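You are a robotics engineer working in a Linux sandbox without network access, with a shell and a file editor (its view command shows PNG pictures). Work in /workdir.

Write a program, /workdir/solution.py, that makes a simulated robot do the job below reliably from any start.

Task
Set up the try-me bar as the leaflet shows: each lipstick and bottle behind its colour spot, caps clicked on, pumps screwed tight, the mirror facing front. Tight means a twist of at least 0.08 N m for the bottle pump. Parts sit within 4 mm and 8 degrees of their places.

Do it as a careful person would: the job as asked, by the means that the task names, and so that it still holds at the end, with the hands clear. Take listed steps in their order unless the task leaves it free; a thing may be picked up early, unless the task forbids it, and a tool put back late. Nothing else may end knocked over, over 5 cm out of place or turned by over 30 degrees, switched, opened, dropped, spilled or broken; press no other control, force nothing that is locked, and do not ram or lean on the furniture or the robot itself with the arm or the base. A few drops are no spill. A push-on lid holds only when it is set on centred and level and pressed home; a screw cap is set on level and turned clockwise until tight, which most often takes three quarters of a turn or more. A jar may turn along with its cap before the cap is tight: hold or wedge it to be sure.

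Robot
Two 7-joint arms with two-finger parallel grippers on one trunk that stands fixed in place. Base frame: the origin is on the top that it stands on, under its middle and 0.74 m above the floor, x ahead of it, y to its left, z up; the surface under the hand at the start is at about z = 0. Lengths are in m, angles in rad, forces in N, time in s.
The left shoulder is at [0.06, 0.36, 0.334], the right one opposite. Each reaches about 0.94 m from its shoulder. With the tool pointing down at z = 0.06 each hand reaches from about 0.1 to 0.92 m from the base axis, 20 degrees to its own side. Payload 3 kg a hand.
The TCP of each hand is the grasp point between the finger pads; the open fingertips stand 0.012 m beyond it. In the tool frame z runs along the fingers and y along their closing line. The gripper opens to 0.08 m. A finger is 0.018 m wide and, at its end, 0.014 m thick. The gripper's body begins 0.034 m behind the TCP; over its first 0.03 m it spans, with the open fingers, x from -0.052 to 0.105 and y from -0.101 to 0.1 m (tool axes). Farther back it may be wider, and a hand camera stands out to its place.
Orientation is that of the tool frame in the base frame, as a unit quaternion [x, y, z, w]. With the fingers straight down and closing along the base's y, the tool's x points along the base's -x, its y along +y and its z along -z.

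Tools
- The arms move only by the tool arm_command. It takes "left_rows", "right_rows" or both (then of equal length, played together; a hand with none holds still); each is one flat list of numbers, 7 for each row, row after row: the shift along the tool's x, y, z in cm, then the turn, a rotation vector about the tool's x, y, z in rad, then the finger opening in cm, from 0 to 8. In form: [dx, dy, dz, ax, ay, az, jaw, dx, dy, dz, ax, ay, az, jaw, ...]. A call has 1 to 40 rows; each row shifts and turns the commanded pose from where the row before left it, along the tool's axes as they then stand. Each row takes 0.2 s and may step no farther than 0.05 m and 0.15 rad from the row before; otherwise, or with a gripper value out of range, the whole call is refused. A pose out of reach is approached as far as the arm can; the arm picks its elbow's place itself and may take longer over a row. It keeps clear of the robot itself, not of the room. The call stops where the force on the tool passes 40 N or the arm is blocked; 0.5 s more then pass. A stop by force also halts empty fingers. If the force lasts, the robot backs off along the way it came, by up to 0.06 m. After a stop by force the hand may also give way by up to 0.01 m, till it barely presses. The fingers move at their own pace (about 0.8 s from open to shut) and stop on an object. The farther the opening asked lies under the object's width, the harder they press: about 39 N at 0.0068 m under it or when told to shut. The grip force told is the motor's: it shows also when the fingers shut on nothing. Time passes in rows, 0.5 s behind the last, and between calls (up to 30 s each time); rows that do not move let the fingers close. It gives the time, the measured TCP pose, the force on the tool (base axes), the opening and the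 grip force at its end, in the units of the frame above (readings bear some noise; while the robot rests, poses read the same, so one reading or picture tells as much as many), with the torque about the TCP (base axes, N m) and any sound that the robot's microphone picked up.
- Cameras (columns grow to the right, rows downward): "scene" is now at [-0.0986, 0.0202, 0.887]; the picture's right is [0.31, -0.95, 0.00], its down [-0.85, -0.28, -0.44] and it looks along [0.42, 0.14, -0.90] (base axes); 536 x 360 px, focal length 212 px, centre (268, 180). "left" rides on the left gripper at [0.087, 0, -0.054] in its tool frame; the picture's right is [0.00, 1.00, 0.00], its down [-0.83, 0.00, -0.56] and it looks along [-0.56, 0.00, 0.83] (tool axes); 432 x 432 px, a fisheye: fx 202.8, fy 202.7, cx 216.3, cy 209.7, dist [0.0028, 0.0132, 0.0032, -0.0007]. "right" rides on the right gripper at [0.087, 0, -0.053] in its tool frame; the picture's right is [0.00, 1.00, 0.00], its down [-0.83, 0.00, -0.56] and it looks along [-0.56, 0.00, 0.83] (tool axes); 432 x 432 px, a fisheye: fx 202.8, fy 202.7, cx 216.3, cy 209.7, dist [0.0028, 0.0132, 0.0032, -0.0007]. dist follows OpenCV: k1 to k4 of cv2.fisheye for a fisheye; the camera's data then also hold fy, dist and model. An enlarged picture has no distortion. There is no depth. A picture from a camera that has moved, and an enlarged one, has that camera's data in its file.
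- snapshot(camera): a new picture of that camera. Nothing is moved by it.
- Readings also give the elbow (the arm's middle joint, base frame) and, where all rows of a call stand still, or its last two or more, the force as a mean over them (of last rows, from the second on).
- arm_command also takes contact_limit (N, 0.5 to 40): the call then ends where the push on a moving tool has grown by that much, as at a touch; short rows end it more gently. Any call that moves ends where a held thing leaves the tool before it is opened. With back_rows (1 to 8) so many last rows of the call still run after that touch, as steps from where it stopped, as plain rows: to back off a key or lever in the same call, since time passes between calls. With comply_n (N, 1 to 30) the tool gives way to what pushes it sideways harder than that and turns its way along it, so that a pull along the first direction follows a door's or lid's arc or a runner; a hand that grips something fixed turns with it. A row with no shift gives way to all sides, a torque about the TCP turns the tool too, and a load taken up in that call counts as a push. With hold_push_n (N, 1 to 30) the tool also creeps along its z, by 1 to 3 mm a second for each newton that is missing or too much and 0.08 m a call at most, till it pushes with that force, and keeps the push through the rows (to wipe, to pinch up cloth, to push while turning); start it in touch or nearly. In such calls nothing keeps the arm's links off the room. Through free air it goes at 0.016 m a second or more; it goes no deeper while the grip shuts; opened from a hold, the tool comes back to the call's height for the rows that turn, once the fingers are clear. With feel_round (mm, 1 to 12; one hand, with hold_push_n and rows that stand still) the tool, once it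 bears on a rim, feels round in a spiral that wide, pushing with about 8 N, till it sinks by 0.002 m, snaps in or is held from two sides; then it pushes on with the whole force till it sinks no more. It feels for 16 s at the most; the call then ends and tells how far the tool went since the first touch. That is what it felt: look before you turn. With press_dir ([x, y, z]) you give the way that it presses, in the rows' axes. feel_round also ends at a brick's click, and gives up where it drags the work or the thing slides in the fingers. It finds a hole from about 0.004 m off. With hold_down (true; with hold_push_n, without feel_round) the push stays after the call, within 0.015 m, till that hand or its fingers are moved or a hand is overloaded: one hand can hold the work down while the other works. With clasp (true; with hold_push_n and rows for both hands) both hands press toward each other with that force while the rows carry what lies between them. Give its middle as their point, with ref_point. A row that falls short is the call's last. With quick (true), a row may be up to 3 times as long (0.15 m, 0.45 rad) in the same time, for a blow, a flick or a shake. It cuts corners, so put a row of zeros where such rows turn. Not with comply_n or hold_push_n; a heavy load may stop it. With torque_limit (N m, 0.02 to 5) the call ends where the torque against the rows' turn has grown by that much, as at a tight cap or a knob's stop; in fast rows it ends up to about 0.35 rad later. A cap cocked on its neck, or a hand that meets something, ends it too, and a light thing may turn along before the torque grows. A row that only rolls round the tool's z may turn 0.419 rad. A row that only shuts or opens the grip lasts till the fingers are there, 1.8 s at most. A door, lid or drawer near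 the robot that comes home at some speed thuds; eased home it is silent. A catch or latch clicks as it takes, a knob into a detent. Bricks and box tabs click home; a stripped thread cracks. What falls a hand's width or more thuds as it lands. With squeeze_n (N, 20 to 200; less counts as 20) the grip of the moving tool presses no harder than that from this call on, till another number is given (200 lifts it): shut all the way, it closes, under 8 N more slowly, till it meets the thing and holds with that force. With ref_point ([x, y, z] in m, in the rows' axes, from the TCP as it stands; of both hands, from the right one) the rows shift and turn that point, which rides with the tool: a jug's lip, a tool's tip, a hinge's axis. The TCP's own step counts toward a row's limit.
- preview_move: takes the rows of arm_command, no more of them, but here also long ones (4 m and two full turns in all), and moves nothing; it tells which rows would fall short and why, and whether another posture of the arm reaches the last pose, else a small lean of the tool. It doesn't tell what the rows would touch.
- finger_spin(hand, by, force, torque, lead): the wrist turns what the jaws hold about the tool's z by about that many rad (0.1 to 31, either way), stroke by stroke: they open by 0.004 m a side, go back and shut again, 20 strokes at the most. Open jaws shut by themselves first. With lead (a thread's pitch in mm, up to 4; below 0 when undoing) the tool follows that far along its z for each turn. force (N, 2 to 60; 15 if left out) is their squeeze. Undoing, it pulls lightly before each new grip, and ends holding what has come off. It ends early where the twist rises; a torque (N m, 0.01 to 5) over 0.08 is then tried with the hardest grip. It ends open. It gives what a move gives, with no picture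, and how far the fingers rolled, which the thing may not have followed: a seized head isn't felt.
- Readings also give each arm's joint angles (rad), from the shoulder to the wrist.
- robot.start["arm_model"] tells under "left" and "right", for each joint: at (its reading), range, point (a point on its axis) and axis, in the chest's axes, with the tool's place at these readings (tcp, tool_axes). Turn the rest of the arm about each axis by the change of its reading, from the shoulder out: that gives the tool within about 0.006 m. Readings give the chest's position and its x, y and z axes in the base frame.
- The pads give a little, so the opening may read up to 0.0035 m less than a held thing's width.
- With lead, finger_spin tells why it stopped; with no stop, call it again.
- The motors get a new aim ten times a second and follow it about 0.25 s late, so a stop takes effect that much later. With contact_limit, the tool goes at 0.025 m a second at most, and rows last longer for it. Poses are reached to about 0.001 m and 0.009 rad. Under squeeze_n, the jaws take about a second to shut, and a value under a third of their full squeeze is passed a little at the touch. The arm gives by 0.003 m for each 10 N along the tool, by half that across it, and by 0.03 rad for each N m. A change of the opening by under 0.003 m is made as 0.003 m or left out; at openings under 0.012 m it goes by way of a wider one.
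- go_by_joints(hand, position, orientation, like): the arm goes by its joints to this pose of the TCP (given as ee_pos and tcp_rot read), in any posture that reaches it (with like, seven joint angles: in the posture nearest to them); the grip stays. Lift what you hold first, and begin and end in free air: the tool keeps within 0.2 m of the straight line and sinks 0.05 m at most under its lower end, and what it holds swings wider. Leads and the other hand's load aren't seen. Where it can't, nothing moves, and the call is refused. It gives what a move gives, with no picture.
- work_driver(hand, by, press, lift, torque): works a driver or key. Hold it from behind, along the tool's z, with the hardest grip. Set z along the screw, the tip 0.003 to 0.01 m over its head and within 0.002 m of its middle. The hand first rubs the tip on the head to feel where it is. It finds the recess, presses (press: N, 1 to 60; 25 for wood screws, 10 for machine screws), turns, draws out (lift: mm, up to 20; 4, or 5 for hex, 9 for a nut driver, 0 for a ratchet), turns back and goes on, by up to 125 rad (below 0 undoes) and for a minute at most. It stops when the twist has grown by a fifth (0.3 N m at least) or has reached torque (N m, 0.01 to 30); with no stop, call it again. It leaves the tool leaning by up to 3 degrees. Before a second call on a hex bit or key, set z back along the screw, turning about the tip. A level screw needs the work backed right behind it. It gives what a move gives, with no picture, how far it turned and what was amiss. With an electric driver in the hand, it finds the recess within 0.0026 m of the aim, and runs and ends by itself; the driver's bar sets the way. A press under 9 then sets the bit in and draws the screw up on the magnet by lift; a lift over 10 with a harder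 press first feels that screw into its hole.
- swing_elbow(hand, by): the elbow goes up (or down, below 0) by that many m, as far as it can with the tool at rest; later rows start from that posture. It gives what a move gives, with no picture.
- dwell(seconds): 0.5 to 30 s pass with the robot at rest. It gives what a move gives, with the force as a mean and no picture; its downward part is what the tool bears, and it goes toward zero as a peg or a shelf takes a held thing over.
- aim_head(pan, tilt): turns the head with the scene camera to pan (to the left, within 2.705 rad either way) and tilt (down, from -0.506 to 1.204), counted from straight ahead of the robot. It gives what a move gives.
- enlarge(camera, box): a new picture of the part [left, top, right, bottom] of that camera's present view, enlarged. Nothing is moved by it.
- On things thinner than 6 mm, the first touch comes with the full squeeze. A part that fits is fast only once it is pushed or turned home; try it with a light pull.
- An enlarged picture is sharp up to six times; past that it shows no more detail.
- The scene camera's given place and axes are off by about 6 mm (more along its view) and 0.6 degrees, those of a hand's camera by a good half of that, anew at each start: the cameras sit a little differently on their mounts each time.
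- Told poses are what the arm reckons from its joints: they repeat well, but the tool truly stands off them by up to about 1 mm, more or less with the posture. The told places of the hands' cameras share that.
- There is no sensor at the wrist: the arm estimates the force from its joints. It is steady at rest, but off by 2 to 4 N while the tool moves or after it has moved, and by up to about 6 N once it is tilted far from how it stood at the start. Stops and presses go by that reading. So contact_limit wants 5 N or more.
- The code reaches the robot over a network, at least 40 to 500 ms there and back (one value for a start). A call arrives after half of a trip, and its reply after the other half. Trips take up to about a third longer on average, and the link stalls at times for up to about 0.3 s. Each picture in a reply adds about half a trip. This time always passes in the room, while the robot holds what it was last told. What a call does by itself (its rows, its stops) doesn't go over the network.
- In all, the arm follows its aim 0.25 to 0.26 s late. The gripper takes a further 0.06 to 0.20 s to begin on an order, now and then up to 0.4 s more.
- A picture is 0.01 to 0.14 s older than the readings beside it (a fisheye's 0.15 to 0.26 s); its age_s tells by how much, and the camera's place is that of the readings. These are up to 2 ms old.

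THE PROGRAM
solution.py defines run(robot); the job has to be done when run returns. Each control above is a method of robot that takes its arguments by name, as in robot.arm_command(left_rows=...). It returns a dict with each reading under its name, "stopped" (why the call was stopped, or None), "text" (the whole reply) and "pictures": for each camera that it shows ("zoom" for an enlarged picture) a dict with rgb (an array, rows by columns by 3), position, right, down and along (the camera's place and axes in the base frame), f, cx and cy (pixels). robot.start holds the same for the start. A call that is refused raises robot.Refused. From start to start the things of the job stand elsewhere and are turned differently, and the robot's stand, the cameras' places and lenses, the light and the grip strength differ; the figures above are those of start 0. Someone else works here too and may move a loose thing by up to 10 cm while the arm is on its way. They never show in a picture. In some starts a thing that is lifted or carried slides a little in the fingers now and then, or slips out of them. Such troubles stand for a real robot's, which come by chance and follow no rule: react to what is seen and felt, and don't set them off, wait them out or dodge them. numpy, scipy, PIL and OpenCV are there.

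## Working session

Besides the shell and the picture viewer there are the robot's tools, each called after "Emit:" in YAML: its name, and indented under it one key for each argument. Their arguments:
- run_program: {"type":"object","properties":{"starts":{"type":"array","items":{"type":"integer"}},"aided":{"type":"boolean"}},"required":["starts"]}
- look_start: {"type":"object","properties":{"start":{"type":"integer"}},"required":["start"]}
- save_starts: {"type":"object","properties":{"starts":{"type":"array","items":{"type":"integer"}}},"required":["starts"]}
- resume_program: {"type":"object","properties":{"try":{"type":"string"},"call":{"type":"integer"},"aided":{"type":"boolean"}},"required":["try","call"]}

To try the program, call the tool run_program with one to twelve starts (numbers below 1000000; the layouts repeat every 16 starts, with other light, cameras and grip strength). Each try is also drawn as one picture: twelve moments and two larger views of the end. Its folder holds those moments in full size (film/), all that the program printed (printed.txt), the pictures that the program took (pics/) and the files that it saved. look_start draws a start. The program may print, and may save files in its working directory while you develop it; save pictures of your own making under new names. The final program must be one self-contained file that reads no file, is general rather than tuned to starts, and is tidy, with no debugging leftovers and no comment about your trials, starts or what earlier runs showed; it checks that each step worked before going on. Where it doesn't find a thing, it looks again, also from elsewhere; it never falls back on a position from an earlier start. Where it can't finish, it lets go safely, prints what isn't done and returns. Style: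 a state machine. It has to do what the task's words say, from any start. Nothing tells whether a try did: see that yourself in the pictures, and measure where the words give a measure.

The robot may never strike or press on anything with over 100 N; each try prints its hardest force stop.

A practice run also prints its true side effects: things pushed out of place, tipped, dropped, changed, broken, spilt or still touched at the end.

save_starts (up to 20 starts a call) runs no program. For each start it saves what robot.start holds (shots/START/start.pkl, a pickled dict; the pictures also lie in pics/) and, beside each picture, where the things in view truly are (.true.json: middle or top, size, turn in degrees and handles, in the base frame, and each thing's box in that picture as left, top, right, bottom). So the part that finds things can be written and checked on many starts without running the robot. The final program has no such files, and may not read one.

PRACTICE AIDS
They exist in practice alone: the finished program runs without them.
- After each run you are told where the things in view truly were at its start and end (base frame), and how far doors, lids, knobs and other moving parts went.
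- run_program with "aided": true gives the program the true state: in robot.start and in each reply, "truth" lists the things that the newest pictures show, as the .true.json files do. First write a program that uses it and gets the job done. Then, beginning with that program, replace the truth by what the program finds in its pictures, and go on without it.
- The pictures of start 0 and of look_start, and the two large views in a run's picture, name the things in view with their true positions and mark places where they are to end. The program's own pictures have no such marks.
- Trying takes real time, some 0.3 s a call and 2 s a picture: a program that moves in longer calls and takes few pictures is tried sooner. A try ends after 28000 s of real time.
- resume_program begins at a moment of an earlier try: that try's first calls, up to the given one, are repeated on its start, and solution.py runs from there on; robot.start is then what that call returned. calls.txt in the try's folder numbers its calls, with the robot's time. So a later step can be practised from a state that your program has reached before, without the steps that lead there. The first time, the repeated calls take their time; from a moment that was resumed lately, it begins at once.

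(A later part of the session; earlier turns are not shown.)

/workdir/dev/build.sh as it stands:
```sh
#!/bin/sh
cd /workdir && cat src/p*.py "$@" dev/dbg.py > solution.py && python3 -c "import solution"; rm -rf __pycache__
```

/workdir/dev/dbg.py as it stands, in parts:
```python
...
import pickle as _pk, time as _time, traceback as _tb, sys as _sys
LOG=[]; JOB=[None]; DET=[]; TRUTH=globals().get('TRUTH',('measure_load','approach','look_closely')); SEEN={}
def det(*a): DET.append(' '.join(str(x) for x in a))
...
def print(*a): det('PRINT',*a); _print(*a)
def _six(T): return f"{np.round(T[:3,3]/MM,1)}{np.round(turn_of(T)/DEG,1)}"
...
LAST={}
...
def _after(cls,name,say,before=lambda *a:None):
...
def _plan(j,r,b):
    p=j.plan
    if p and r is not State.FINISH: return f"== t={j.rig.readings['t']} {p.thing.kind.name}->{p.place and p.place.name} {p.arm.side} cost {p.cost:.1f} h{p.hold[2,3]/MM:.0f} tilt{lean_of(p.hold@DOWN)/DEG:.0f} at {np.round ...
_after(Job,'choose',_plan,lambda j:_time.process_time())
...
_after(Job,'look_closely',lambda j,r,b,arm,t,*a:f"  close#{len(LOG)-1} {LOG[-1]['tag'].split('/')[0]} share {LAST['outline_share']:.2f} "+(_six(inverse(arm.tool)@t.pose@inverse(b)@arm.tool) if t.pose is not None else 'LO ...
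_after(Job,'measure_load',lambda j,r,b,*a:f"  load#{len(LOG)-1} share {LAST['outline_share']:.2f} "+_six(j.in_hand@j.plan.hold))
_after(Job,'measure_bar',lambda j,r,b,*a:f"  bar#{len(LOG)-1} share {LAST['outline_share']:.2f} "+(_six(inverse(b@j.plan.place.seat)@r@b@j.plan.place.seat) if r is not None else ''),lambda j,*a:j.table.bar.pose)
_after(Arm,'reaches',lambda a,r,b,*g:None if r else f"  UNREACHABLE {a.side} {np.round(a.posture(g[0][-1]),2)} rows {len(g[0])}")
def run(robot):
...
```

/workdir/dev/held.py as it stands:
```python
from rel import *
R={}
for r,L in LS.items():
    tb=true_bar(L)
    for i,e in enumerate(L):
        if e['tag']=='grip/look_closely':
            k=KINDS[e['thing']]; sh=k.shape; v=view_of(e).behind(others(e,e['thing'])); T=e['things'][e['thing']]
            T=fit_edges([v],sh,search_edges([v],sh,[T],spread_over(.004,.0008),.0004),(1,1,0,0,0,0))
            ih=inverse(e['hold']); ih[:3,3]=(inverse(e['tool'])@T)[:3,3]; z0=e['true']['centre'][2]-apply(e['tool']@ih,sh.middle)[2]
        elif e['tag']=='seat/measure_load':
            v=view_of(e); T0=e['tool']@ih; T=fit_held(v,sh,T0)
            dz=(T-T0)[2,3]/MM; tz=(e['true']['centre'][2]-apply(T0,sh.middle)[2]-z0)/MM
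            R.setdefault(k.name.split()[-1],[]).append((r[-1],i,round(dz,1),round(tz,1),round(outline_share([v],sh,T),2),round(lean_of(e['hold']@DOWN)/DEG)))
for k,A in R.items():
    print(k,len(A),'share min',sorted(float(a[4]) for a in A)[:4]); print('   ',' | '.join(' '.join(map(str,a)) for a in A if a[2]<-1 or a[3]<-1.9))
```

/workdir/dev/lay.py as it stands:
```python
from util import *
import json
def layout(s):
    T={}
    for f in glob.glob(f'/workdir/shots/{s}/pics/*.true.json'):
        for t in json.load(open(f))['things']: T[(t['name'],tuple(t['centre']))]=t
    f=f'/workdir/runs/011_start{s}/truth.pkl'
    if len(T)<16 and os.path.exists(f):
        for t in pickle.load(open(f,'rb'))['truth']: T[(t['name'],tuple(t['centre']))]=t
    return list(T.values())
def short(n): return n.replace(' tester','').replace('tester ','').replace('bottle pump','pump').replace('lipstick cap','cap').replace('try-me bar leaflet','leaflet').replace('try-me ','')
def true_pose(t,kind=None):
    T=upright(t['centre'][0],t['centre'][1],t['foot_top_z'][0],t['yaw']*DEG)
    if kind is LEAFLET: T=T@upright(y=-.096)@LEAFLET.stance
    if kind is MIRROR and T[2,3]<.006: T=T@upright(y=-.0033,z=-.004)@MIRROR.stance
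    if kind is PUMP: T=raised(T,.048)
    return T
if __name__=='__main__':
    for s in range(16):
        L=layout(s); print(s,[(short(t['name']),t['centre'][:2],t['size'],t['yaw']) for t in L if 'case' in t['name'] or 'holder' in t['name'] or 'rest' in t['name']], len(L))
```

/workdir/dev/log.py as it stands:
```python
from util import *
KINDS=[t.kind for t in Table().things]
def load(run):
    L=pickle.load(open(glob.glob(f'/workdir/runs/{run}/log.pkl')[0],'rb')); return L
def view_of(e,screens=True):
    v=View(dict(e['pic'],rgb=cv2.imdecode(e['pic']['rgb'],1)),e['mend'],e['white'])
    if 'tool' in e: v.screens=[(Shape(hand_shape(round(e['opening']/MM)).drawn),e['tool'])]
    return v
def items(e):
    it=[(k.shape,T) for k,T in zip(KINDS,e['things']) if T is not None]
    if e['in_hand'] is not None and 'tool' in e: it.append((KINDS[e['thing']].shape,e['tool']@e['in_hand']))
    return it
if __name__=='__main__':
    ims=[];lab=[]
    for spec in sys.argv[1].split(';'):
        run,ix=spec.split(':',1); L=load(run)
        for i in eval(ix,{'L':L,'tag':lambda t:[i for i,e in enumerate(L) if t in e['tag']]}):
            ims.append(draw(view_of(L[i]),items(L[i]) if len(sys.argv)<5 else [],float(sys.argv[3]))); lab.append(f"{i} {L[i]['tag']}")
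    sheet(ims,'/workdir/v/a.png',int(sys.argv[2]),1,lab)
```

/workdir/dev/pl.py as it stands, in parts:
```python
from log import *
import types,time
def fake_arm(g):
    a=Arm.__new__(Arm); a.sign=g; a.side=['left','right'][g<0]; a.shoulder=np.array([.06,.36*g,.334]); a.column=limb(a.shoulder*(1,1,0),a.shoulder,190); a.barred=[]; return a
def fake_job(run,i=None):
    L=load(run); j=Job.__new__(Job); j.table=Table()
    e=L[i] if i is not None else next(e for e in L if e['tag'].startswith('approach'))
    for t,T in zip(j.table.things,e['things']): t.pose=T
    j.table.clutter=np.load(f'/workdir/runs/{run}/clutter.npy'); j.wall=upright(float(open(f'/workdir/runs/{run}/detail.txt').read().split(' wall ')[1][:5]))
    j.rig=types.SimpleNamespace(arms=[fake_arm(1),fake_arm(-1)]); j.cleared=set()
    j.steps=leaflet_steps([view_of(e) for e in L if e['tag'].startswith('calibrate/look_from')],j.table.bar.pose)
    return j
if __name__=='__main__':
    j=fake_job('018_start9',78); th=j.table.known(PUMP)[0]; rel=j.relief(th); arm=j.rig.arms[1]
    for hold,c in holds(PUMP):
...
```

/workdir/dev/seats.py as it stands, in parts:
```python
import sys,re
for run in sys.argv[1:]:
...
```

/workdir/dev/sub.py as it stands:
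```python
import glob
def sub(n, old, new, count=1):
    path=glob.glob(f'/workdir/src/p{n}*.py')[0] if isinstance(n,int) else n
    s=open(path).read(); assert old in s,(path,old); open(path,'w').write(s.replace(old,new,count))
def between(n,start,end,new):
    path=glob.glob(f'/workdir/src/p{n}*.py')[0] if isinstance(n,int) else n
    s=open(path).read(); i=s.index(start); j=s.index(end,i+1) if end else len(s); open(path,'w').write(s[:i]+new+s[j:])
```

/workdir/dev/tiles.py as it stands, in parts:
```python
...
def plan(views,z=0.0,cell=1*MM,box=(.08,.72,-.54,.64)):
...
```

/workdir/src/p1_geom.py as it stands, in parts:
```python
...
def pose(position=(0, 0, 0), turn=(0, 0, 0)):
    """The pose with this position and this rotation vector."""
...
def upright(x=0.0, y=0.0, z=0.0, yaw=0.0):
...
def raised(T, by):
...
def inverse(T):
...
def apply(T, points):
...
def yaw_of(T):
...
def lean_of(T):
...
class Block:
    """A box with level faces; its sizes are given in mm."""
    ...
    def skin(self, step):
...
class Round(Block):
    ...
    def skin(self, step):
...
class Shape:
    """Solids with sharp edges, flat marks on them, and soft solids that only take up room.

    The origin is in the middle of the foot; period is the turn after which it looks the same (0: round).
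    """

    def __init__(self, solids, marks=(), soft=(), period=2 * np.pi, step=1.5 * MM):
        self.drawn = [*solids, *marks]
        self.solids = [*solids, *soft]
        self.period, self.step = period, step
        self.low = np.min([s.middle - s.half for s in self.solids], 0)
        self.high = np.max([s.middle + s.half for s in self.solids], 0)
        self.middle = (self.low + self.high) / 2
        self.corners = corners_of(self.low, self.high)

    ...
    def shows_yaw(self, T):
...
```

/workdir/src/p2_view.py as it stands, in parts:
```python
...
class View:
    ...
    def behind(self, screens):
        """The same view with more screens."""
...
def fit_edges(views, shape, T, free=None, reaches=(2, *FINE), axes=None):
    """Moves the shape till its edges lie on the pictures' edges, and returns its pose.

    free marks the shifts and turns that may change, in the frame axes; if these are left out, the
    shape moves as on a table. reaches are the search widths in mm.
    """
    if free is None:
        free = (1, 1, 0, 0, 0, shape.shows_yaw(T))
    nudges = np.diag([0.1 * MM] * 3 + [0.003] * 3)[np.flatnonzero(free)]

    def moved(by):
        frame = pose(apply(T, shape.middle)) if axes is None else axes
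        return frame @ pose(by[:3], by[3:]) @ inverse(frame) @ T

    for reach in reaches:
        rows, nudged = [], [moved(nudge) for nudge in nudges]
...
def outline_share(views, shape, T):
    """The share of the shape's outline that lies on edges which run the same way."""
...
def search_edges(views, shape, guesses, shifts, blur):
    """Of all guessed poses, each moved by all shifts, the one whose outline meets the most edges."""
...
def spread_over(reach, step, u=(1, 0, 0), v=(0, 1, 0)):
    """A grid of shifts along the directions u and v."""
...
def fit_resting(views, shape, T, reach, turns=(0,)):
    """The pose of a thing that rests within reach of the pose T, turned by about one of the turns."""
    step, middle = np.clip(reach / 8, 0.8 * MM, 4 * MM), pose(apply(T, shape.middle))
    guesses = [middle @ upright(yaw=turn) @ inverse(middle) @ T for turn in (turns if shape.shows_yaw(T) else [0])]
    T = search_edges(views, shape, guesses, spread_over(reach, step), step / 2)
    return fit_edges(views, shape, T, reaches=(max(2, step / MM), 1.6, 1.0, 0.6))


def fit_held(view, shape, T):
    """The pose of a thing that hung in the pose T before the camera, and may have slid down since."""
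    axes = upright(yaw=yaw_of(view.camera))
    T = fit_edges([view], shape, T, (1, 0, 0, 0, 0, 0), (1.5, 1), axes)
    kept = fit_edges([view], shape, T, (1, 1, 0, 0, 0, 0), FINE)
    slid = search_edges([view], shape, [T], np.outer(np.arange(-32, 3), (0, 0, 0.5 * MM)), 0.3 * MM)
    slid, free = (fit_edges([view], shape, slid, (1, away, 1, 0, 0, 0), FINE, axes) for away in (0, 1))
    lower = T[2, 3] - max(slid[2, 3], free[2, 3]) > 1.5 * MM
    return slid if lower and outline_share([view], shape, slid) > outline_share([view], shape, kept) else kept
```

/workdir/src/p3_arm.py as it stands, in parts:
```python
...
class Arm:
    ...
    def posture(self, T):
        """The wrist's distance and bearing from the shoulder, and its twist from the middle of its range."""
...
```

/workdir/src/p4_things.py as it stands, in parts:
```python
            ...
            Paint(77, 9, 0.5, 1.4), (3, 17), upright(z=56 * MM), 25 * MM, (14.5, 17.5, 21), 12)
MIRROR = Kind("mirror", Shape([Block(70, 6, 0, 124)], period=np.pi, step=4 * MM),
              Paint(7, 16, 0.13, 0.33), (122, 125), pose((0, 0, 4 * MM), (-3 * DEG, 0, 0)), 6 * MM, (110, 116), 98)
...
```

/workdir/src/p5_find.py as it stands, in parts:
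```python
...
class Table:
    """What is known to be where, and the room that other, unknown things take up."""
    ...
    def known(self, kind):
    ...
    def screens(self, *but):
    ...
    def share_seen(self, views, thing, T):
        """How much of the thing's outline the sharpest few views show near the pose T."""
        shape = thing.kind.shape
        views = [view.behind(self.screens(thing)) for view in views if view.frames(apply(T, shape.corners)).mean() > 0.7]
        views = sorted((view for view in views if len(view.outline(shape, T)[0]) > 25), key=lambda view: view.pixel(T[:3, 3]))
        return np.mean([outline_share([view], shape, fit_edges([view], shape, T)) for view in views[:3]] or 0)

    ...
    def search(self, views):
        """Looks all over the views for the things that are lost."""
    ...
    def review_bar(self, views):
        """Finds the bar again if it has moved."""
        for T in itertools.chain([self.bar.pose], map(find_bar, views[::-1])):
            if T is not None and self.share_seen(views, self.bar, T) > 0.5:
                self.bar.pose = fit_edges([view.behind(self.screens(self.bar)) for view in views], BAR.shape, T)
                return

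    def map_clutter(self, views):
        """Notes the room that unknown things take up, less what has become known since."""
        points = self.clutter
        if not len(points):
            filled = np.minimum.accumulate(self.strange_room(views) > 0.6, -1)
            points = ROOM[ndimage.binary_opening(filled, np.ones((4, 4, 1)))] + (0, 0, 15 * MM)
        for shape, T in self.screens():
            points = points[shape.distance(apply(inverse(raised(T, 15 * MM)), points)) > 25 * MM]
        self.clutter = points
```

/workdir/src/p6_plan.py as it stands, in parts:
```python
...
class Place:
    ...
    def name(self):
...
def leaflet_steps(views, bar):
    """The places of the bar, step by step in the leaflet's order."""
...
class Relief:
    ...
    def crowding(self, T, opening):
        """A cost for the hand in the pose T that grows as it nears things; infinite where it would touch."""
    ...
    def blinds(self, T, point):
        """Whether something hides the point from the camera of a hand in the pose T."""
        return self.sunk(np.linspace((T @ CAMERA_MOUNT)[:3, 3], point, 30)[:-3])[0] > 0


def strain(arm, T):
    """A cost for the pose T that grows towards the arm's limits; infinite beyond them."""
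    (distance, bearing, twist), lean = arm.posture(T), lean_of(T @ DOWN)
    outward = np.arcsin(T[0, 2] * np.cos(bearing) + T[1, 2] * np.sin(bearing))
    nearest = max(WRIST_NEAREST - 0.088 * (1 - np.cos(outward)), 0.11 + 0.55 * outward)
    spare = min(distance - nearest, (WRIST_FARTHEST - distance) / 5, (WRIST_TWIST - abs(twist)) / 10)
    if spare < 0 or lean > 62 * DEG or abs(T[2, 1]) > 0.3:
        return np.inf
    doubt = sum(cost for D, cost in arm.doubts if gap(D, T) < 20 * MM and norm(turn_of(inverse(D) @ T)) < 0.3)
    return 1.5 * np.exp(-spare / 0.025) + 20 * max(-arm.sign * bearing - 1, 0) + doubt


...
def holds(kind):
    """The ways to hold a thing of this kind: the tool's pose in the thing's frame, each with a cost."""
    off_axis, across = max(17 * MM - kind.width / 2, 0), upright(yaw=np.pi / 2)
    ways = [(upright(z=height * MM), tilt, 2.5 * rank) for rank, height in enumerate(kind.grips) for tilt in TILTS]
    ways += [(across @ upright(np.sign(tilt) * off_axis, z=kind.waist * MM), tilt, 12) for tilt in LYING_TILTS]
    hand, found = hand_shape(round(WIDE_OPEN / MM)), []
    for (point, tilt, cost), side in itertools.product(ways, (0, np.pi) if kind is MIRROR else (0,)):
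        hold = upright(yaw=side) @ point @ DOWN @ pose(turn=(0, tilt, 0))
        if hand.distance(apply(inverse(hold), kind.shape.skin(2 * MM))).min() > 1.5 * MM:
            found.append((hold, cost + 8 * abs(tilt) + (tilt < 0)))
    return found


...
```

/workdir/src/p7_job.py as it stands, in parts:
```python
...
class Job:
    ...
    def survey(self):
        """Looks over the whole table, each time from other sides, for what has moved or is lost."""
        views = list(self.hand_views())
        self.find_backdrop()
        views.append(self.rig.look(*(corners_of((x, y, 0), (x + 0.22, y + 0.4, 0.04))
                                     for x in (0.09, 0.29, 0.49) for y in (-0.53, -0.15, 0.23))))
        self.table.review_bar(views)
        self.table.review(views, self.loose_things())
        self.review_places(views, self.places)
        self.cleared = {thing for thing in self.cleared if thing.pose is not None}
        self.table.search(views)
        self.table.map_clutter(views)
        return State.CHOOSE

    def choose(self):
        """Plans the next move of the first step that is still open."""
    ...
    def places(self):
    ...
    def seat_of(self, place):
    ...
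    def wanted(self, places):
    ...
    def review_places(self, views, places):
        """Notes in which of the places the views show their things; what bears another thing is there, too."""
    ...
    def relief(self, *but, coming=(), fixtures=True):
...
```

```bash
cd /workdir/dev; python3 - <<'E'
from sub import *
sub(7,'''        self.review_places(views, self.places)
        self.cleared = {thing for thing in self.cleared if thing.pose is not None}
        self.table.search(views)
''','''        self.review_places(views, [place for place in self.places if place.thing])
        self.cleared = {thing for thing in self.cleared if thing.pose is not None}
        self.table.search(views)
        self.review_places(views, [place for place in self.places if not place.thing])
''')
E
cat > sim.py <<'E'
from pl import *
import lay,util
def truth_job(s):
    L=lay.layout(s); j=Job.__new__(Job); tb=j.table=Table()
    for th in tb.things:
        for t in L:
            if lay.short(t['name'])==th.kind.name: th.pose=lay.true_pose(t,th.kind); L.remove(t); break
    p=tb.known(PUMP)
    if len(p)==2: [t for t in tb.things if t.kind is HOLDER][0].pose=upright(*(p[0].pose+p[1].pose)[:2,3]/2,0,np.arctan2(*(p[0].pose-p[1].pose)[1::-1,3]))
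    for m in tb.known(MIRROR): [t for t in tb.things if t.kind is REST][0].pose=upright(*m.pose[:2,3],0,yaw_of(m.pose))
    tb.clutter=np.concatenate([np.zeros((0,3))]+[apply(lay.true_pose(t),Block(t['size'][0]/MM+10,t['size'][1]/MM+10,0,t['size'][2]/MM+10).skin(.004)) for t in L if 'case' in t['name']])
    j.wall=upright(.685); j.rig=types.SimpleNamespace(arms=[fake_arm(1),fake_arm(-1)]); j.cleared=set()
    so=util.spot_order; util.spot_order=lambda v,b,k,s:[k[i] for i in np.random.permutation(len(k))]; j.steps=leaflet_steps(None,tb.bar.pose); util.spot_order=so
    return j
def sim(s):
    runs=sorted(r for r in glob.glob(f'/workdir/runs/0*_start{s}/clutter.npy') if r.split('/')[-2]>'016')
    j=fake_job(runs[-1].split('/')[-2]) if runs else truth_job(s); o=f'{s}{"" if runs else "T"}:'; t0=time.time()
    for a in j.rig.arms: a.doubts=[]
    while True:
        try:
            if j.choose() is State.VERIFY: break
        except Setback as x:
            if x.args[0][4:12] not in o[-12:]: o+=' NO '+x.args[0][4:12]
            continue
        p=j.plan; tilt=np.degrees(np.arcsin(p.hold[2,0]))
        o+=f" {p.thing.kind.name[:3] if p.goal is not None else 's'}{'*' if p.place is ASIDE else ''}{p.arm.side[0].upper()}{p.cost:.0f}"+(f't{tilt:.0f}' if abs(tilt)>1 else '')+(f'h{p.hold[2,3]/MM:.0f}' if abs(p.hold[2,3]/MM-p.thing.kind.grips[0])>1 else '')
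        if p.place is ASIDE: j.cleared.add(p.thing); p.thing.pose=p.goal
        else: p.place.thing=p.thing; p.place.done=p.goal is None or p.place.kind is not PUMP; p.thing.pose=raised(j.seat_of(p.place),0 if p.place.done else .006)
    return o+f' {time.time()-t0:.0f}s'
if __name__=='__main__':
    from multiprocessing import Pool
    cv2.setNumThreads(1)
    if len(sys.argv)>2: print({k.name:[(round(h[2,3]/MM),round(np.degrees(np.arcsin(h[2,0])))) for h,c in holds(k)] for k in (BOTTLES[0],LIPSTICKS[0],PUMP,POT,MIRROR,CAP)})
    with Pool(2) as p: print('\n'.join(p.map(sim,eval(sys.argv[1]),1)))
E
time python3 sim.py "range(16)" h
```

```text
{'buff bottle': [(54, 0), (54, 12), (54, -12), (54, 24), (54, 36), (54, 48), (60, 0), (60, 12), (60, -12), (60, 24), (60, 36), (60, 48), (64, 0), (64, 12), (64, -12), (64, 24), (64, 36), (64, 48), (46, 60), (46, -42)], 'ruby lipstick': [(41, 0), (41, 12), (41, -12), (41, 24), (41, 36), (41, 48), (31, 60), (31, -42)], 'pump': [(14, 0), (14, 12), (14, -12), (14, 24), (14, 36), (14, 48), (18, 0), (18, 12), (18, -12), (18, 24), (18, 36), (18, 48), (21, 0), (21, 12), (21, -12), (21, 24), (21, 36), (21, 48), (12, 60), (12, -42)], 'swab pot': [(51, 0), (51, 12), (51, -12), (51, 24), (51, 36), (51, 48), (58, 0), (58, 12), (58, -12), (58, 24), (58, 36), (58, 48), (48, 60), (48, -42)], 'mirror': [(110, 0), (110, 0), (110, 12), (110, 12), (110, -12), (110, -12), (110, 24), (110, 24), (110, 36), (110, 36), (116, 0), (116, 0), (116, 12), (116, 12), (116, -12), (116, -12), (116, 24), (116, 24), (116, 36), (116, 36), (116, 48), (116, 48), (98, 60), (98, 60), (98, -42), (98, -42)], 'cap': [(32, 0), (32, 12), (32, -12), (32, 24), (32, 36), (32, 48), (40, 0), (40, 12), (40, -12), (40, 24), (40, 36), (40, 48), (32, 60), (32, -42)]}
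0: pecR2 bufL28t24h64 pumR18t24h18 sL9 pumR18t24h18 sL9 swaR1 mirL2 petL5 pluR12 rubL12t-12 corL18t24 capL7 capR8 capL9 capR11 29s
1: pecR4 bufR22t24 pumR16t12h18 sL9 pumR18t24h18 sL9 swaR0 mirL5t-12 petL8 rub*L17 corL15t24 pluR13 rubL20 capL8 capL9 capR11 capL14t12 23s
2: pecR0 bufR19t24h64 pumR16t12h18 sL9 pumR18t24h18 sL9 swaR0 mirL2 petL1 rubL10t12 pluR12 corL14t24 capL9 capL9 capR12 capL13t24 24s
3: pecR1 bufR15t24 pumL15 sL9 pumL14 sL9 swaR0 mirL2 pluR8 corR17t-12 petR17 rubR17t-12 capL9t12 capR10 capL11 capR15 25s
4: pecR3 bufL14t-12 pumL15 sL9 pumR17t24h18 sL9 swaR0 mirL2 rubL5t-12 petR7 pluR17t12 corR18t-12 capL10t12 capL10 capL13 capR13t12 30s
5: pet*L17 pecR10t24h60 bufR12t24 pumR19t36h17 sL9 pumR17t24h18 sL9 swaR0 mirL2 petL1 pluR16t-12 corR19t-12 rub*L23 rubL20 capL13t12 capR14 capR15 capR18 24s
6T: pecL2 bufL5t12 pumR11 sL9 pumR12 sL9 swaR0 mirL2 petL5t-12 rubL5t-12 corR15t-12 pluR14 capL8 capL10t12 capR12 capL14t-12 20s
7: pecR1 bufR10 pumR15t12h18 sL9 pumR17t24h17 sL9 swaR6t-12 mirL3 rubL6t-12 pluR8 corL13t12 petL19 capL7 capR8t12 capR10t12 capL14 25s
8: pecR6 bufR15h64 pumR16t12h18 sL9 pumR16t12h18 sL9 swaR0 mirL9t36 petL4 rubL6t-12 pluR12 corL13t-12 capL6 capR10 capL10t-12 capL12 21s
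9: rub*L16 pecR3t12 bufR15t24h60 pumR17t24h18 sL9 pumL17 sL9 swaR0 mirL3 rubL4t-12 pluR5 petR10 corL14t24 capL10 capR11t12 capR12 capR26t48h40 19s
10T: bufR0 pecR4 pumR13h18 sL9 pumR15t12h18 sL9 swaR1 mirL3 corL4 rubL10t12 petR13 pluR18t-12 capR9t12 capL10 capL12 capL12t-12 19s
11T: pecR1 bufL7 pumR17t24h18 sL9 pumL23h18 sL9 swaR0 mir*L39t-42h98 mirR11t-12 petL2 rubL8t12 pluR13 corR16t-12 capL9 NO cap is n 10s
12T: pecR1 bufR3 pumR15t12h18 sL9 pumR18t24h17 sL9 swaR1 mirL2 petL7 corR13 pluL14t24 rubL18 NO cap is n 5s
13T: pecL2 bufR4 pumL14h18 sL9 pumL14h18 sL9 swaR0 mir*L25t36 mirL25t-42h98 corR8 rubL11t-12 petR13t12 pluR23 capR13 capL14 capR17 NO cap is n 22s
14T: pecR3 bufR8h60 pumR14h18 sL9 pumR16t12h18 sL9 swaR6t24 mirL2 rubL2 corR12 pluL9t-12 petL15t12 capL10 capL7 NO cap is n 17s
15T: bufR3t12 pecR12h60 pumR15t12h18 sL9 pumL15 sL9 swaR0 mirR9 rubL7t-12 pluR8 corR16 petL17 NO cap is n 5s
real	2m43.591s
user	5m8.136s
sys	0m1.086s
```

```bash
cd /workdir/dev; cat > insp.py <<'E'
from pl import *
R={}
for s in (0,1,5,7,8,9):
    run='018_start%d'%s; L=load(run); tb=Table()
    for i,e in enumerate(L):
        if e['tag'].startswith('inspect') or e['tag']=='survey':
            for t,T in zip(tb.things,e['things']): t.pose=T
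            if e['tag']=='survey':
                V=[view_of(x) for x in L[i-14:i+1] if x['tag'].startswith('survey')]; B=tb.bar.pose
                if len(R.get('bar',[]))<3*s+2:
                    sh=tb.share_seen(V,tb.bar,B); tb.review_bar(V); R.setdefault('bar',[]).append((round(sh,2),s,round(gap(B,tb.bar.pose)/MM,1)))
                continue
            th=tb.things[e['thing']]
            if th.pose[2,3]>.006 and gap(th.pose,tb.bar.pose)<.13: R.setdefault(e['kind'].split()[-1],[]).append((round(tb.share_seen([view_of(e)],th,th.pose),2),s,i))
        if e['tag']=='seat/measure_bar' and e['kind'] in('cap','pump') and L[i-2]['tag'].startswith('grip'):
            for t,T in zip(tb.things,e['things']): t.pose=T
            m=min(tb.things[2:8],key=lambda t:gap(t.pose,e['goal'])); v=view_of(e).behind([*tb.screens(m),(KINDS[e['thing']].shape,e['tool']@e['in_hand'])])
            T=fit_resting([v],m.kind.shape,m.pose,.005); R.setdefault('under '+e['kind'],[]).append((round(outline_share([v],m.kind.shape,T),2),s,i))
for k,A in R.items(): print(k,len(A),[tuple(map(float,a)) for a in sorted(A)[:5]],sorted(A)[len(A)//2][0])
print(max(a[2] for a in R['bar']))
E
python3 insp.py
```

```text
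bar 21 [(0.83, 0.0, 0.4), (0.84, 0.0, 0.7), (0.84, 5.0, 0.8), (0.84, 5.0, 0.9), (0.86, 8.0, 0.1)] 0.88
bottle 12 [(0.86, 7.0, 40.0), (0.87, 0.0, 32.0), (0.87, 5.0, 40.0), (0.88, 1.0, 32.0), (0.88, 8.0, 36.0)] 0.89
under pump 14 [(0.69, 0.0, 45.0), (0.76, 0.0, 56.0), (0.79, 8.0, 49.0), (0.79, 8.0, 100.0), (0.8, 8.0, 67.0)] 0.84
pump 20 [(0.75, 8.0, 110.0), (0.76, 0.0, 62.0), (0.78, 5.0, 66.0), (0.78, 8.0, 77.0), (0.79, 0.0, 51.0)] 0.81
pot 6 [(0.78, 5.0, 74.0), (0.82, 1.0, 110.0), (0.84, 9.0, 86.0), (0.85, 8.0, 118.0), (0.86, 0.0, 70.0)] 0.85
mirror 6 [(0.39, 5.0, 82.0), (0.41, 7.0, 79.0), (0.43, 9.0, 94.0), (0.8, 8.0, 130.0), (0.82, 1.0, 119.0)] 0.8
lipstick 23 [(0.6, 8.0, 162.0), (0.61, 0.0, 129.0), (0.61, 5.0, 98.0), (0.62, 0.0, 137.0), (0.62, 5.0, 90.0)] 0.69
under cap 33 [(0.49, 5.0, 207.0), (0.49, 9.0, 211.0), (0.53, 5.0, 225.0), (0.55, 5.0, 195.0), (0.57, 0.0, 142.0)] 0.61
cap 21 [(0.77, 1.0, 197.0), (0.77, 5.0, 202.0), (0.78, 1.0, 209.0), (0.78, 5.0, 228.0), (0.79, 1.0, 257.0)] 0.82
1.0
```

```bash
cd /workdir/dev; python3 - <<'E'
from sub import *
sub(6,"point, 30)[:-3]","point, 30)[:-9]")
sub(6,"20 * max(-arm.sign","6 * max(-arm.sign")
between(5,"        for T in itertools.chain([self.bar.pose]","    def map_clutter",'''        poses = itertools.chain([self.bar.pose], map(find_bar, views[::-1]))
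        self.bar.pose = next((T for T in poses if T is not None and self.share_seen(views, self.bar, T) > 0.5), self.bar.pose)

''')
E
cat > t1.py <<'E'
from sim import *
for s in(11,13):
    j=truth_job(s); m=j.table.known(MIRROR)[0]; rel=j.relief(m); print(s,m.pose[:3,3],yaw_of(m.pose)/DEG,'bar',j.table.bar.pose[:2,3],yaw_of(j.table.bar.pose)/DEG,'leaflet',j.table.leaflet.pose[:2,3],yaw_of(j.table.leaflet.pose)/DEG)
    pl=j.steps[3][0]; rel=j.relief(m,*j.wanted(j.places[:5]),coming=[(p.kind.shape,j.seat_of(p)) for p in j.places[:5]])
    for a in j.rig.arms:
        a.doubts=[]
        for h,c in holds(MIRROR)[:8]:
            print(a.side,round(np.degrees(np.arcsin(h[2,0]))),*[(np.round(a.posture(T@h),2),float(round(strain(a,T@h),1)),float(rel.crowding(T@h,.016))) for T in(m.pose,j.seat_of(pl))])
E
python3 t1.py; python3 log.py "018_start5:[82];018_start7:[79];018_start9:[94];018_start8:[130]" 4 1
```

```text
11 [0.28 0.41 0.  ] -76.0 bar [0.33 0.01] -94.0 leaflet [0.48 0.05] -89.99999999999999
left 0 (array([ 0.24,  0.2 , -0.75]), inf, 0.0) (array([ 0.51, -0.88,  0.03]), 0.2, 0.0)
left 0 (array([0.24, 0.2 , 2.4 ]), inf, 0.0) (array([ 0.51, -0.88, -3.11]), inf, 0.0)
left 12 (array([ 0.25,  0.03, -0.57]), inf, 0.0) (array([ 0.54, -0.94,  0.08]), 0.3, 0.0)
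left 12 (array([0.24, 0.38, 2.22]), inf, 0.0) (array([ 0.48, -0.82,  3.11]), inf, 0.0)
left -12 (array([ 0.24,  0.38, -0.92]), inf, 0.0) (array([ 0.48, -0.82, -0.03]), 0.2, 0.0)
left -12 (array([0.25, 0.03, 2.57]), inf, 0.0) (array([ 0.54, -0.94, -3.06]), inf, 0.0)
left 24 (array([ 0.26, -0.13, -0.41]), inf, 0.0) (array([ 0.57, -0.99,  0.13]), 0.3, 0.0)
left 24 (array([0.25, 0.54, 2.06]), inf, 0.0) (array([ 0.45, -0.76,  3.04]), inf, 0.0)
right 0 (array([0.81, 1.27, 2.9 ]), inf, 0.0) (array([0.46, 0.79, 3.07]), inf, 0.0)
right 0 (array([ 0.81,  1.27, -0.24]), inf, 0.0) (array([ 0.46,  0.79, -0.08]), 0.1, 0.0)
right 12 (array([0.77, 1.24, 2.93]), inf, 0.0) (array([0.43, 0.73, 3.13]), inf, 0.0)
right 12 (array([ 0.84,  1.3 , -0.27]), inf, 0.0) (array([ 0.49,  0.85, -0.13]), 0.2, 0.0)
right -12 (array([0.84, 1.3 , 2.87]), inf, 0.0) (array([0.49, 0.85, 3.01]), inf, 0.0)
right -12 (array([ 0.77,  1.24, -0.21]), inf, 0.0) (array([ 0.43,  0.73, -0.01]), 0.1, 0.0)
right 24 (array([0.73, 1.21, 2.96]), inf, 0.0) (array([ 0.4 ,  0.65, -3.08]), inf, 0.0)
right 24 (array([ 0.88,  1.32, -0.29]), inf, 0.0) (array([ 0.53,  0.9 , -0.18]), 0.2, 0.0)
13 [0.28 0.48 0.  ] -80.0 bar [0.3  0.06] -89.99999999999999 leaflet [0.49 0.11] -92.0
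left 0 (array([ 0.27,  0.47, -1.08]), inf, 0.0) (array([ 0.45, -0.85,  0.06]), 0.1, 0.0)
left 0 (array([0.27, 0.47, 2.06]), inf, 0.0) (array([ 0.45, -0.85, -3.08]), inf, 0.0)
left 12 (array([ 0.26,  0.31, -0.92]), inf, 0.0) (array([ 0.48, -0.9 ,  0.12]), 0.2, 0.0)
left 12 (array([0.28, 0.61, 1.92]), inf, 0.0) (array([ 0.42, -0.78,  3.13]), inf, 0.0)
left -12 (array([ 0.28,  0.61, -1.23]), inf, 0.0) (array([ 0.42, -0.78, -0.01]), 0.1, 0.0)
left -12 (array([0.26, 0.31, 2.22]), inf, 0.0) (array([ 0.48, -0.9 , -3.02]), inf, 0.0)
left 24 (array([ 0.25,  0.15, -0.76]), inf, 0.0) (array([ 0.51, -0.95,  0.17]), 0.2, 0.0)
left 24 (array([0.3 , 0.74, 1.79]), inf, 0.0) (array([ 0.39, -0.7 ,  3.06]), inf, 0.0)
right 0 (array([0.87, 1.29, 2.81]), inf, 0.0) (array([0.49, 0.91, 3.01]), inf, 0.0)
right 0 (array([ 0.87,  1.29, -0.33]), inf, 0.0) (array([ 0.49,  0.91, -0.13]), 0.2, 0.0)
right 12 (array([0.83, 1.27, 2.83]), inf, 0.0) (array([0.45, 0.86, 3.07]), inf, 0.0)
right 12 (array([ 0.91,  1.32, -0.36]), inf, 0.0) (array([ 0.52,  0.96, -0.18]), 0.2, 0.0)
right -12 (array([0.91, 1.32, 2.79]), inf, 0.0) (array([0.52, 0.96, 2.96]), inf, 0.0)
right -12 (array([ 0.83,  1.27, -0.31]), inf, 0.0) (array([ 0.45,  0.86, -0.07]), 0.1, 0.0)
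right 24 (array([0.8 , 1.25, 2.85]), inf, 0.0) (array([0.42, 0.79, 3.14]), inf, 0.0)
right 24 (array([ 0.95,  1.33, -0.37]), inf, 0.0) (array([ 0.56,  1.01, -0.22]), 0.3, 0.0)
```

View /workdir/v/a.png

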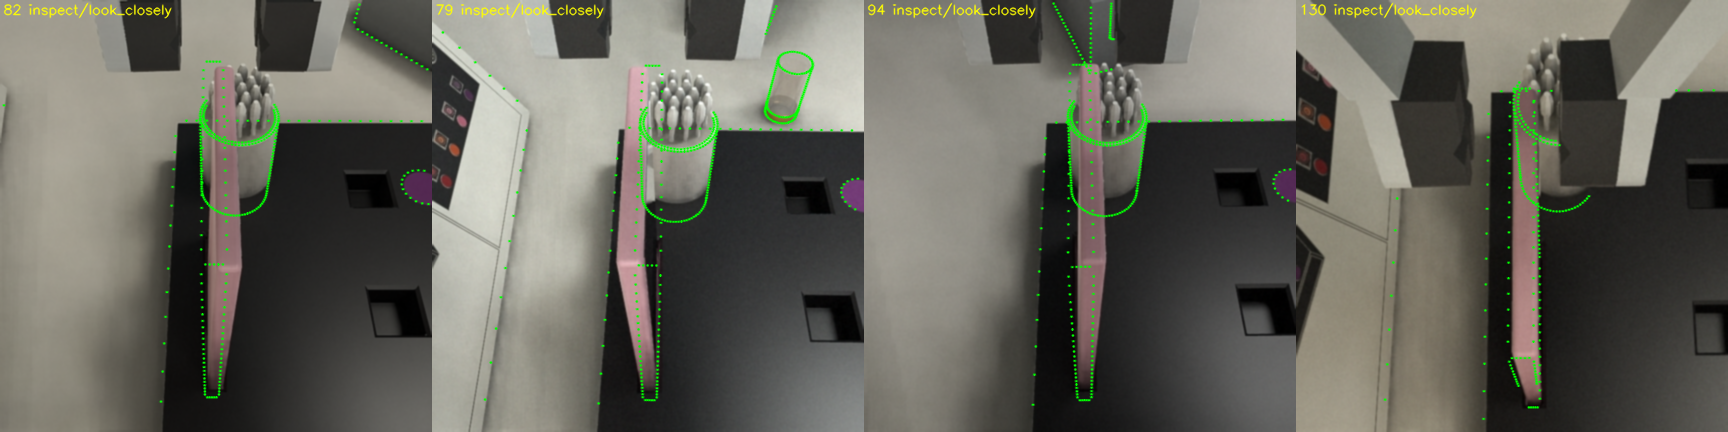

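```bash
cd /workdir/dev; python3 - <<'E'
from sub import *
sub(1,'''looks the same (0: round).
''','''looks the same (0: round).
    One that wobbles stands in a slot, where it may lean a little about its x axis.
''')
sub(1,"step=1.5 * MM):","step=1.5 * MM, wobbles=False):")
sub(1,"self.period, self.step = period, step","self.period, self.step, self.wobbles = period, step, wobbles")
sub(2,"free = (1, 1, 0, 0, 0, shape.shows_yaw(T))","free = (1, 1, 0, shape.wobbles, 0, shape.shows_yaw(T))")
sub(2,"frame = pose(apply(T, shape.middle)) if axes","frame = upright(*apply(T, shape.middle), yaw_of(T)) if axes")
sub(2,'''    T = search_edges(views, shape, guesses, spread_over(reach, step), step / 2)
''','''    if shape.wobbles:
        guesses = [guess @ pose(turn=(lean * DEG, 0, 0)) for guess in guesses for lean in np.arange(-6, 7, 1.5)]
    T = search_edges(views, shape, guesses, spread_over(reach, step), step / 2)
''')
sub(2,'''    axes = upright(yaw=yaw_of(view.camera))
    T = fit_edges([view], shape, T, (1, 0, 0, 0, 0, 0), (1.5, 1), axes)
    kept = fit_edges([view], shape, T, (1, 1, 0, 0, 0, 0), FINE)''','''    axes = upright(yaw=yaw_of(view.camera))
    T = fit_edges([view], shape, T, (1, 0, 0, 0, 0, 0), (1.5, 1), axes)
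    kept = fit_edges([view], shape, T, (1, 1, 0, shape.wobbles, 0, shape.wobbles), FINE)''')
sub(4,"Shape([Block(70, 6, 0, 124)], period=np.pi, step=4 * MM)","Shape([Block(70, 6, 0, 124)], period=np.pi, step=4 * MM, wobbles=True)")
sub(5,"        return np.mean([outline_share([view], shape, fit_edges([view], shape, T)) for view in views[:3]] or 0)",
      "        return np.mean([outline_share([view], shape, fit_resting([view], shape, T, MM)) for view in views[:3]] or 0)")
sub(6,'''    ways += [(across @ upright(np.sign''','''    ways += [(across @ point, tilt, cost + 8) for point, tilt, cost in ways if kind is MIRROR]
    ways += [(across @ upright(np.sign''')
E
python3 insp.py | grep -v bar; python3 held.py | grep -A1 mirror; python3 sim.py "[11,13,0,9]"
python3 - <<'E'
import re
s=open('dbg.py').read()
s=s.replace("('measure_load','approach','look_closely')","('measure_load','inspect','grip')")
s=s.replace("p.place and p.place.name","'aside' if p.place is ASIDE else p.place.name").replace("if p and r is not State.FINISH:","if p:").replace("tilt{lean_of(p.hold@DOWN)/DEG:.0f}","tilt{np.arcsin(p.hold[2,0])/DEG:.0f} w{p.width/MM:.0f}")
i=s.index("_after(Job,'measure_load'"); j=s.index("_after(Arm,'reaches'")
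s=s[:i]+'''_after(Job,'measure_load',lambda j,r,b,*a:f"  load#{len(LOG)-1} "+_six(r@inverse(j.in_hand)))
_after(Job,'grip',lambda j,r,b,*a:j.in_hand is not None and f"  grip#{len(LOG)-1} "+_six(j.in_hand@j.plan.hold))
_after(Job,'measure_goal',lambda j,r,b,*a:j.plan.place is not ASIDE and f"  bar#{len(LOG)-1} share {LAST['outline_share']:.2f} "+(_six(inverse(j.plan.goal@j.plan.hold)@r@j.plan.hold) if r is not None else ''))
_after(Table,'share_seen',lambda t,r,b,v,th,T:f"  seen#{len(LOG)-1} {th.kind.name} {r:.2f}")
_after(Arm,'sink_to',lambda a,r,b,*g:len(g)>1 and f"  short {r/MM:.1f}")
'''+s[j:]
open('dbg.py','w').write(s)
open('seats.py','w').write(r'''import sys,re,glob
f=lambda s:re.sub(r'\s+',' ',s).replace('[ ','[').replace(' ]',']')
for run in sorted(glob.glob(f'/workdir/runs/{sys.argv[1]}/detail.txt')):
    out='#'+run.split('/')[-2]; t=''
    for l in open(run):
        t=(re.search(r't=(\d+)',l) or [0,t])[1]
        if l.startswith('=='):
            m=re.search(r't=\S+ (\S+).*->(.*) (left|right) cost (\S+) h(\d+) tilt(\S+) w(\d+)',l); head=f" | {m[1][:3]}{'*'*(m[2]=='aside')}{m[3][0].upper()}{float(m[4]):.0f}"+(f"t{m[6]}" if int(m[6]) else '')+'E'*(m[7]=='70')
        elif 'grip#' in l: out+=head
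        elif 'load#' in l:
            z=float(re.search(r'\[(.*?)\]',l)[1].split()[2])
            if z>1.2: out+=f' slid{z:.0f}'
        elif l.startswith('  short'): z=float(l.split()[1]); out+=f' {z:.0f}' if z>1.5 or z<-2.5 else '.'
        elif "'contact': 19" in l or "'contact': 25" in l: out+='!'
        elif 'UNREACH' in l: out+=' U'
        elif 'PRINT' in l or 'thud' in l: out+=' <'+f(l).replace('PRINT ','')[-110:]+f'@{t}>'
    print(out)
''')
E
sh build.sh
```

```text
bottle 12 [(0.86, 7.0, 40.0), (0.87, 0.0, 32.0), (0.87, 5.0, 40.0), (0.88, 1.0, 32.0), (0.88, 8.0, 36.0)] 0.89
under pump 14 [(0.69, 0.0, 45.0), (0.76, 0.0, 56.0), (0.79, 8.0, 49.0), (0.79, 8.0, 100.0), (0.8, 8.0, 67.0)] 0.84
pump 20 [(0.76, 0.0, 62.0), (0.76, 5.0, 66.0), (0.77, 8.0, 110.0), (0.79, 7.0, 62.0), (0.8, 0.0, 51.0)] 0.83
pot 6 [(0.78, 5.0, 74.0), (0.82, 1.0, 110.0), (0.84, 9.0, 86.0), (0.85, 8.0, 118.0), (0.86, 0.0, 70.0)] 0.85
mirror 6 [(0.61, 7.0, 79.0), (0.71, 5.0, 82.0), (0.74, 9.0, 94.0), (0.8, 0.0, 82.0), (0.8, 8.0, 130.0)] 0.8
lipstick 23 [(0.57, 1.0, 157.0), (0.57, 5.0, 98.0), (0.61, 5.0, 90.0), (0.62, 8.0, 162.0), (0.63, 0.0, 129.0)] 0.7
under cap 33 [(0.49, 5.0, 207.0), (0.51, 9.0, 211.0), (0.53, 5.0, 195.0), (0.54, 5.0, 225.0), (0.57, 0.0, 142.0)] 0.61
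cap 21 [(0.76, 1.0, 197.0), (0.77, 5.0, 202.0), (0.77, 5.0, 228.0), (0.78, 1.0, 209.0), (0.8, 8.0, 240.0)] 0.82
0.0
mirror 16 share min [0.59, 0.63, 0.64, 0.67]
    
11T: pecR1 bufL4 pumL9 sL6 pumL12 sL6 swaR0 mirL13t24 petL2 pluR8 corR9t-12 rubL13t12 capL8 NO cap is n 10s
13T: pecL1 bufR4 pumL8 sL6 pumL9 sL6 swaR0 mirL12t12 petL1 pluR10 corR11t-12 rubL10t-12 capR8 capL9 capR10 NO cap is n 20s
0: pecL2 bufL28t24h64 pumL9 sL6 pumL9 sL6 swaR1 mirL2 pluR3 petL10 rubL12t-12 corR17t-12 capL7 capL7 capR7 capL8 24s
9: rub*L16 pecR3t12 bufR15t24h60 pumL9 sL6 pumL10 sL6 swaR0 mirL3 petR3 rubL4t-12 pluL7 corR11t-12 capL7 capR8 capL8 capR21t48h40 18s
```

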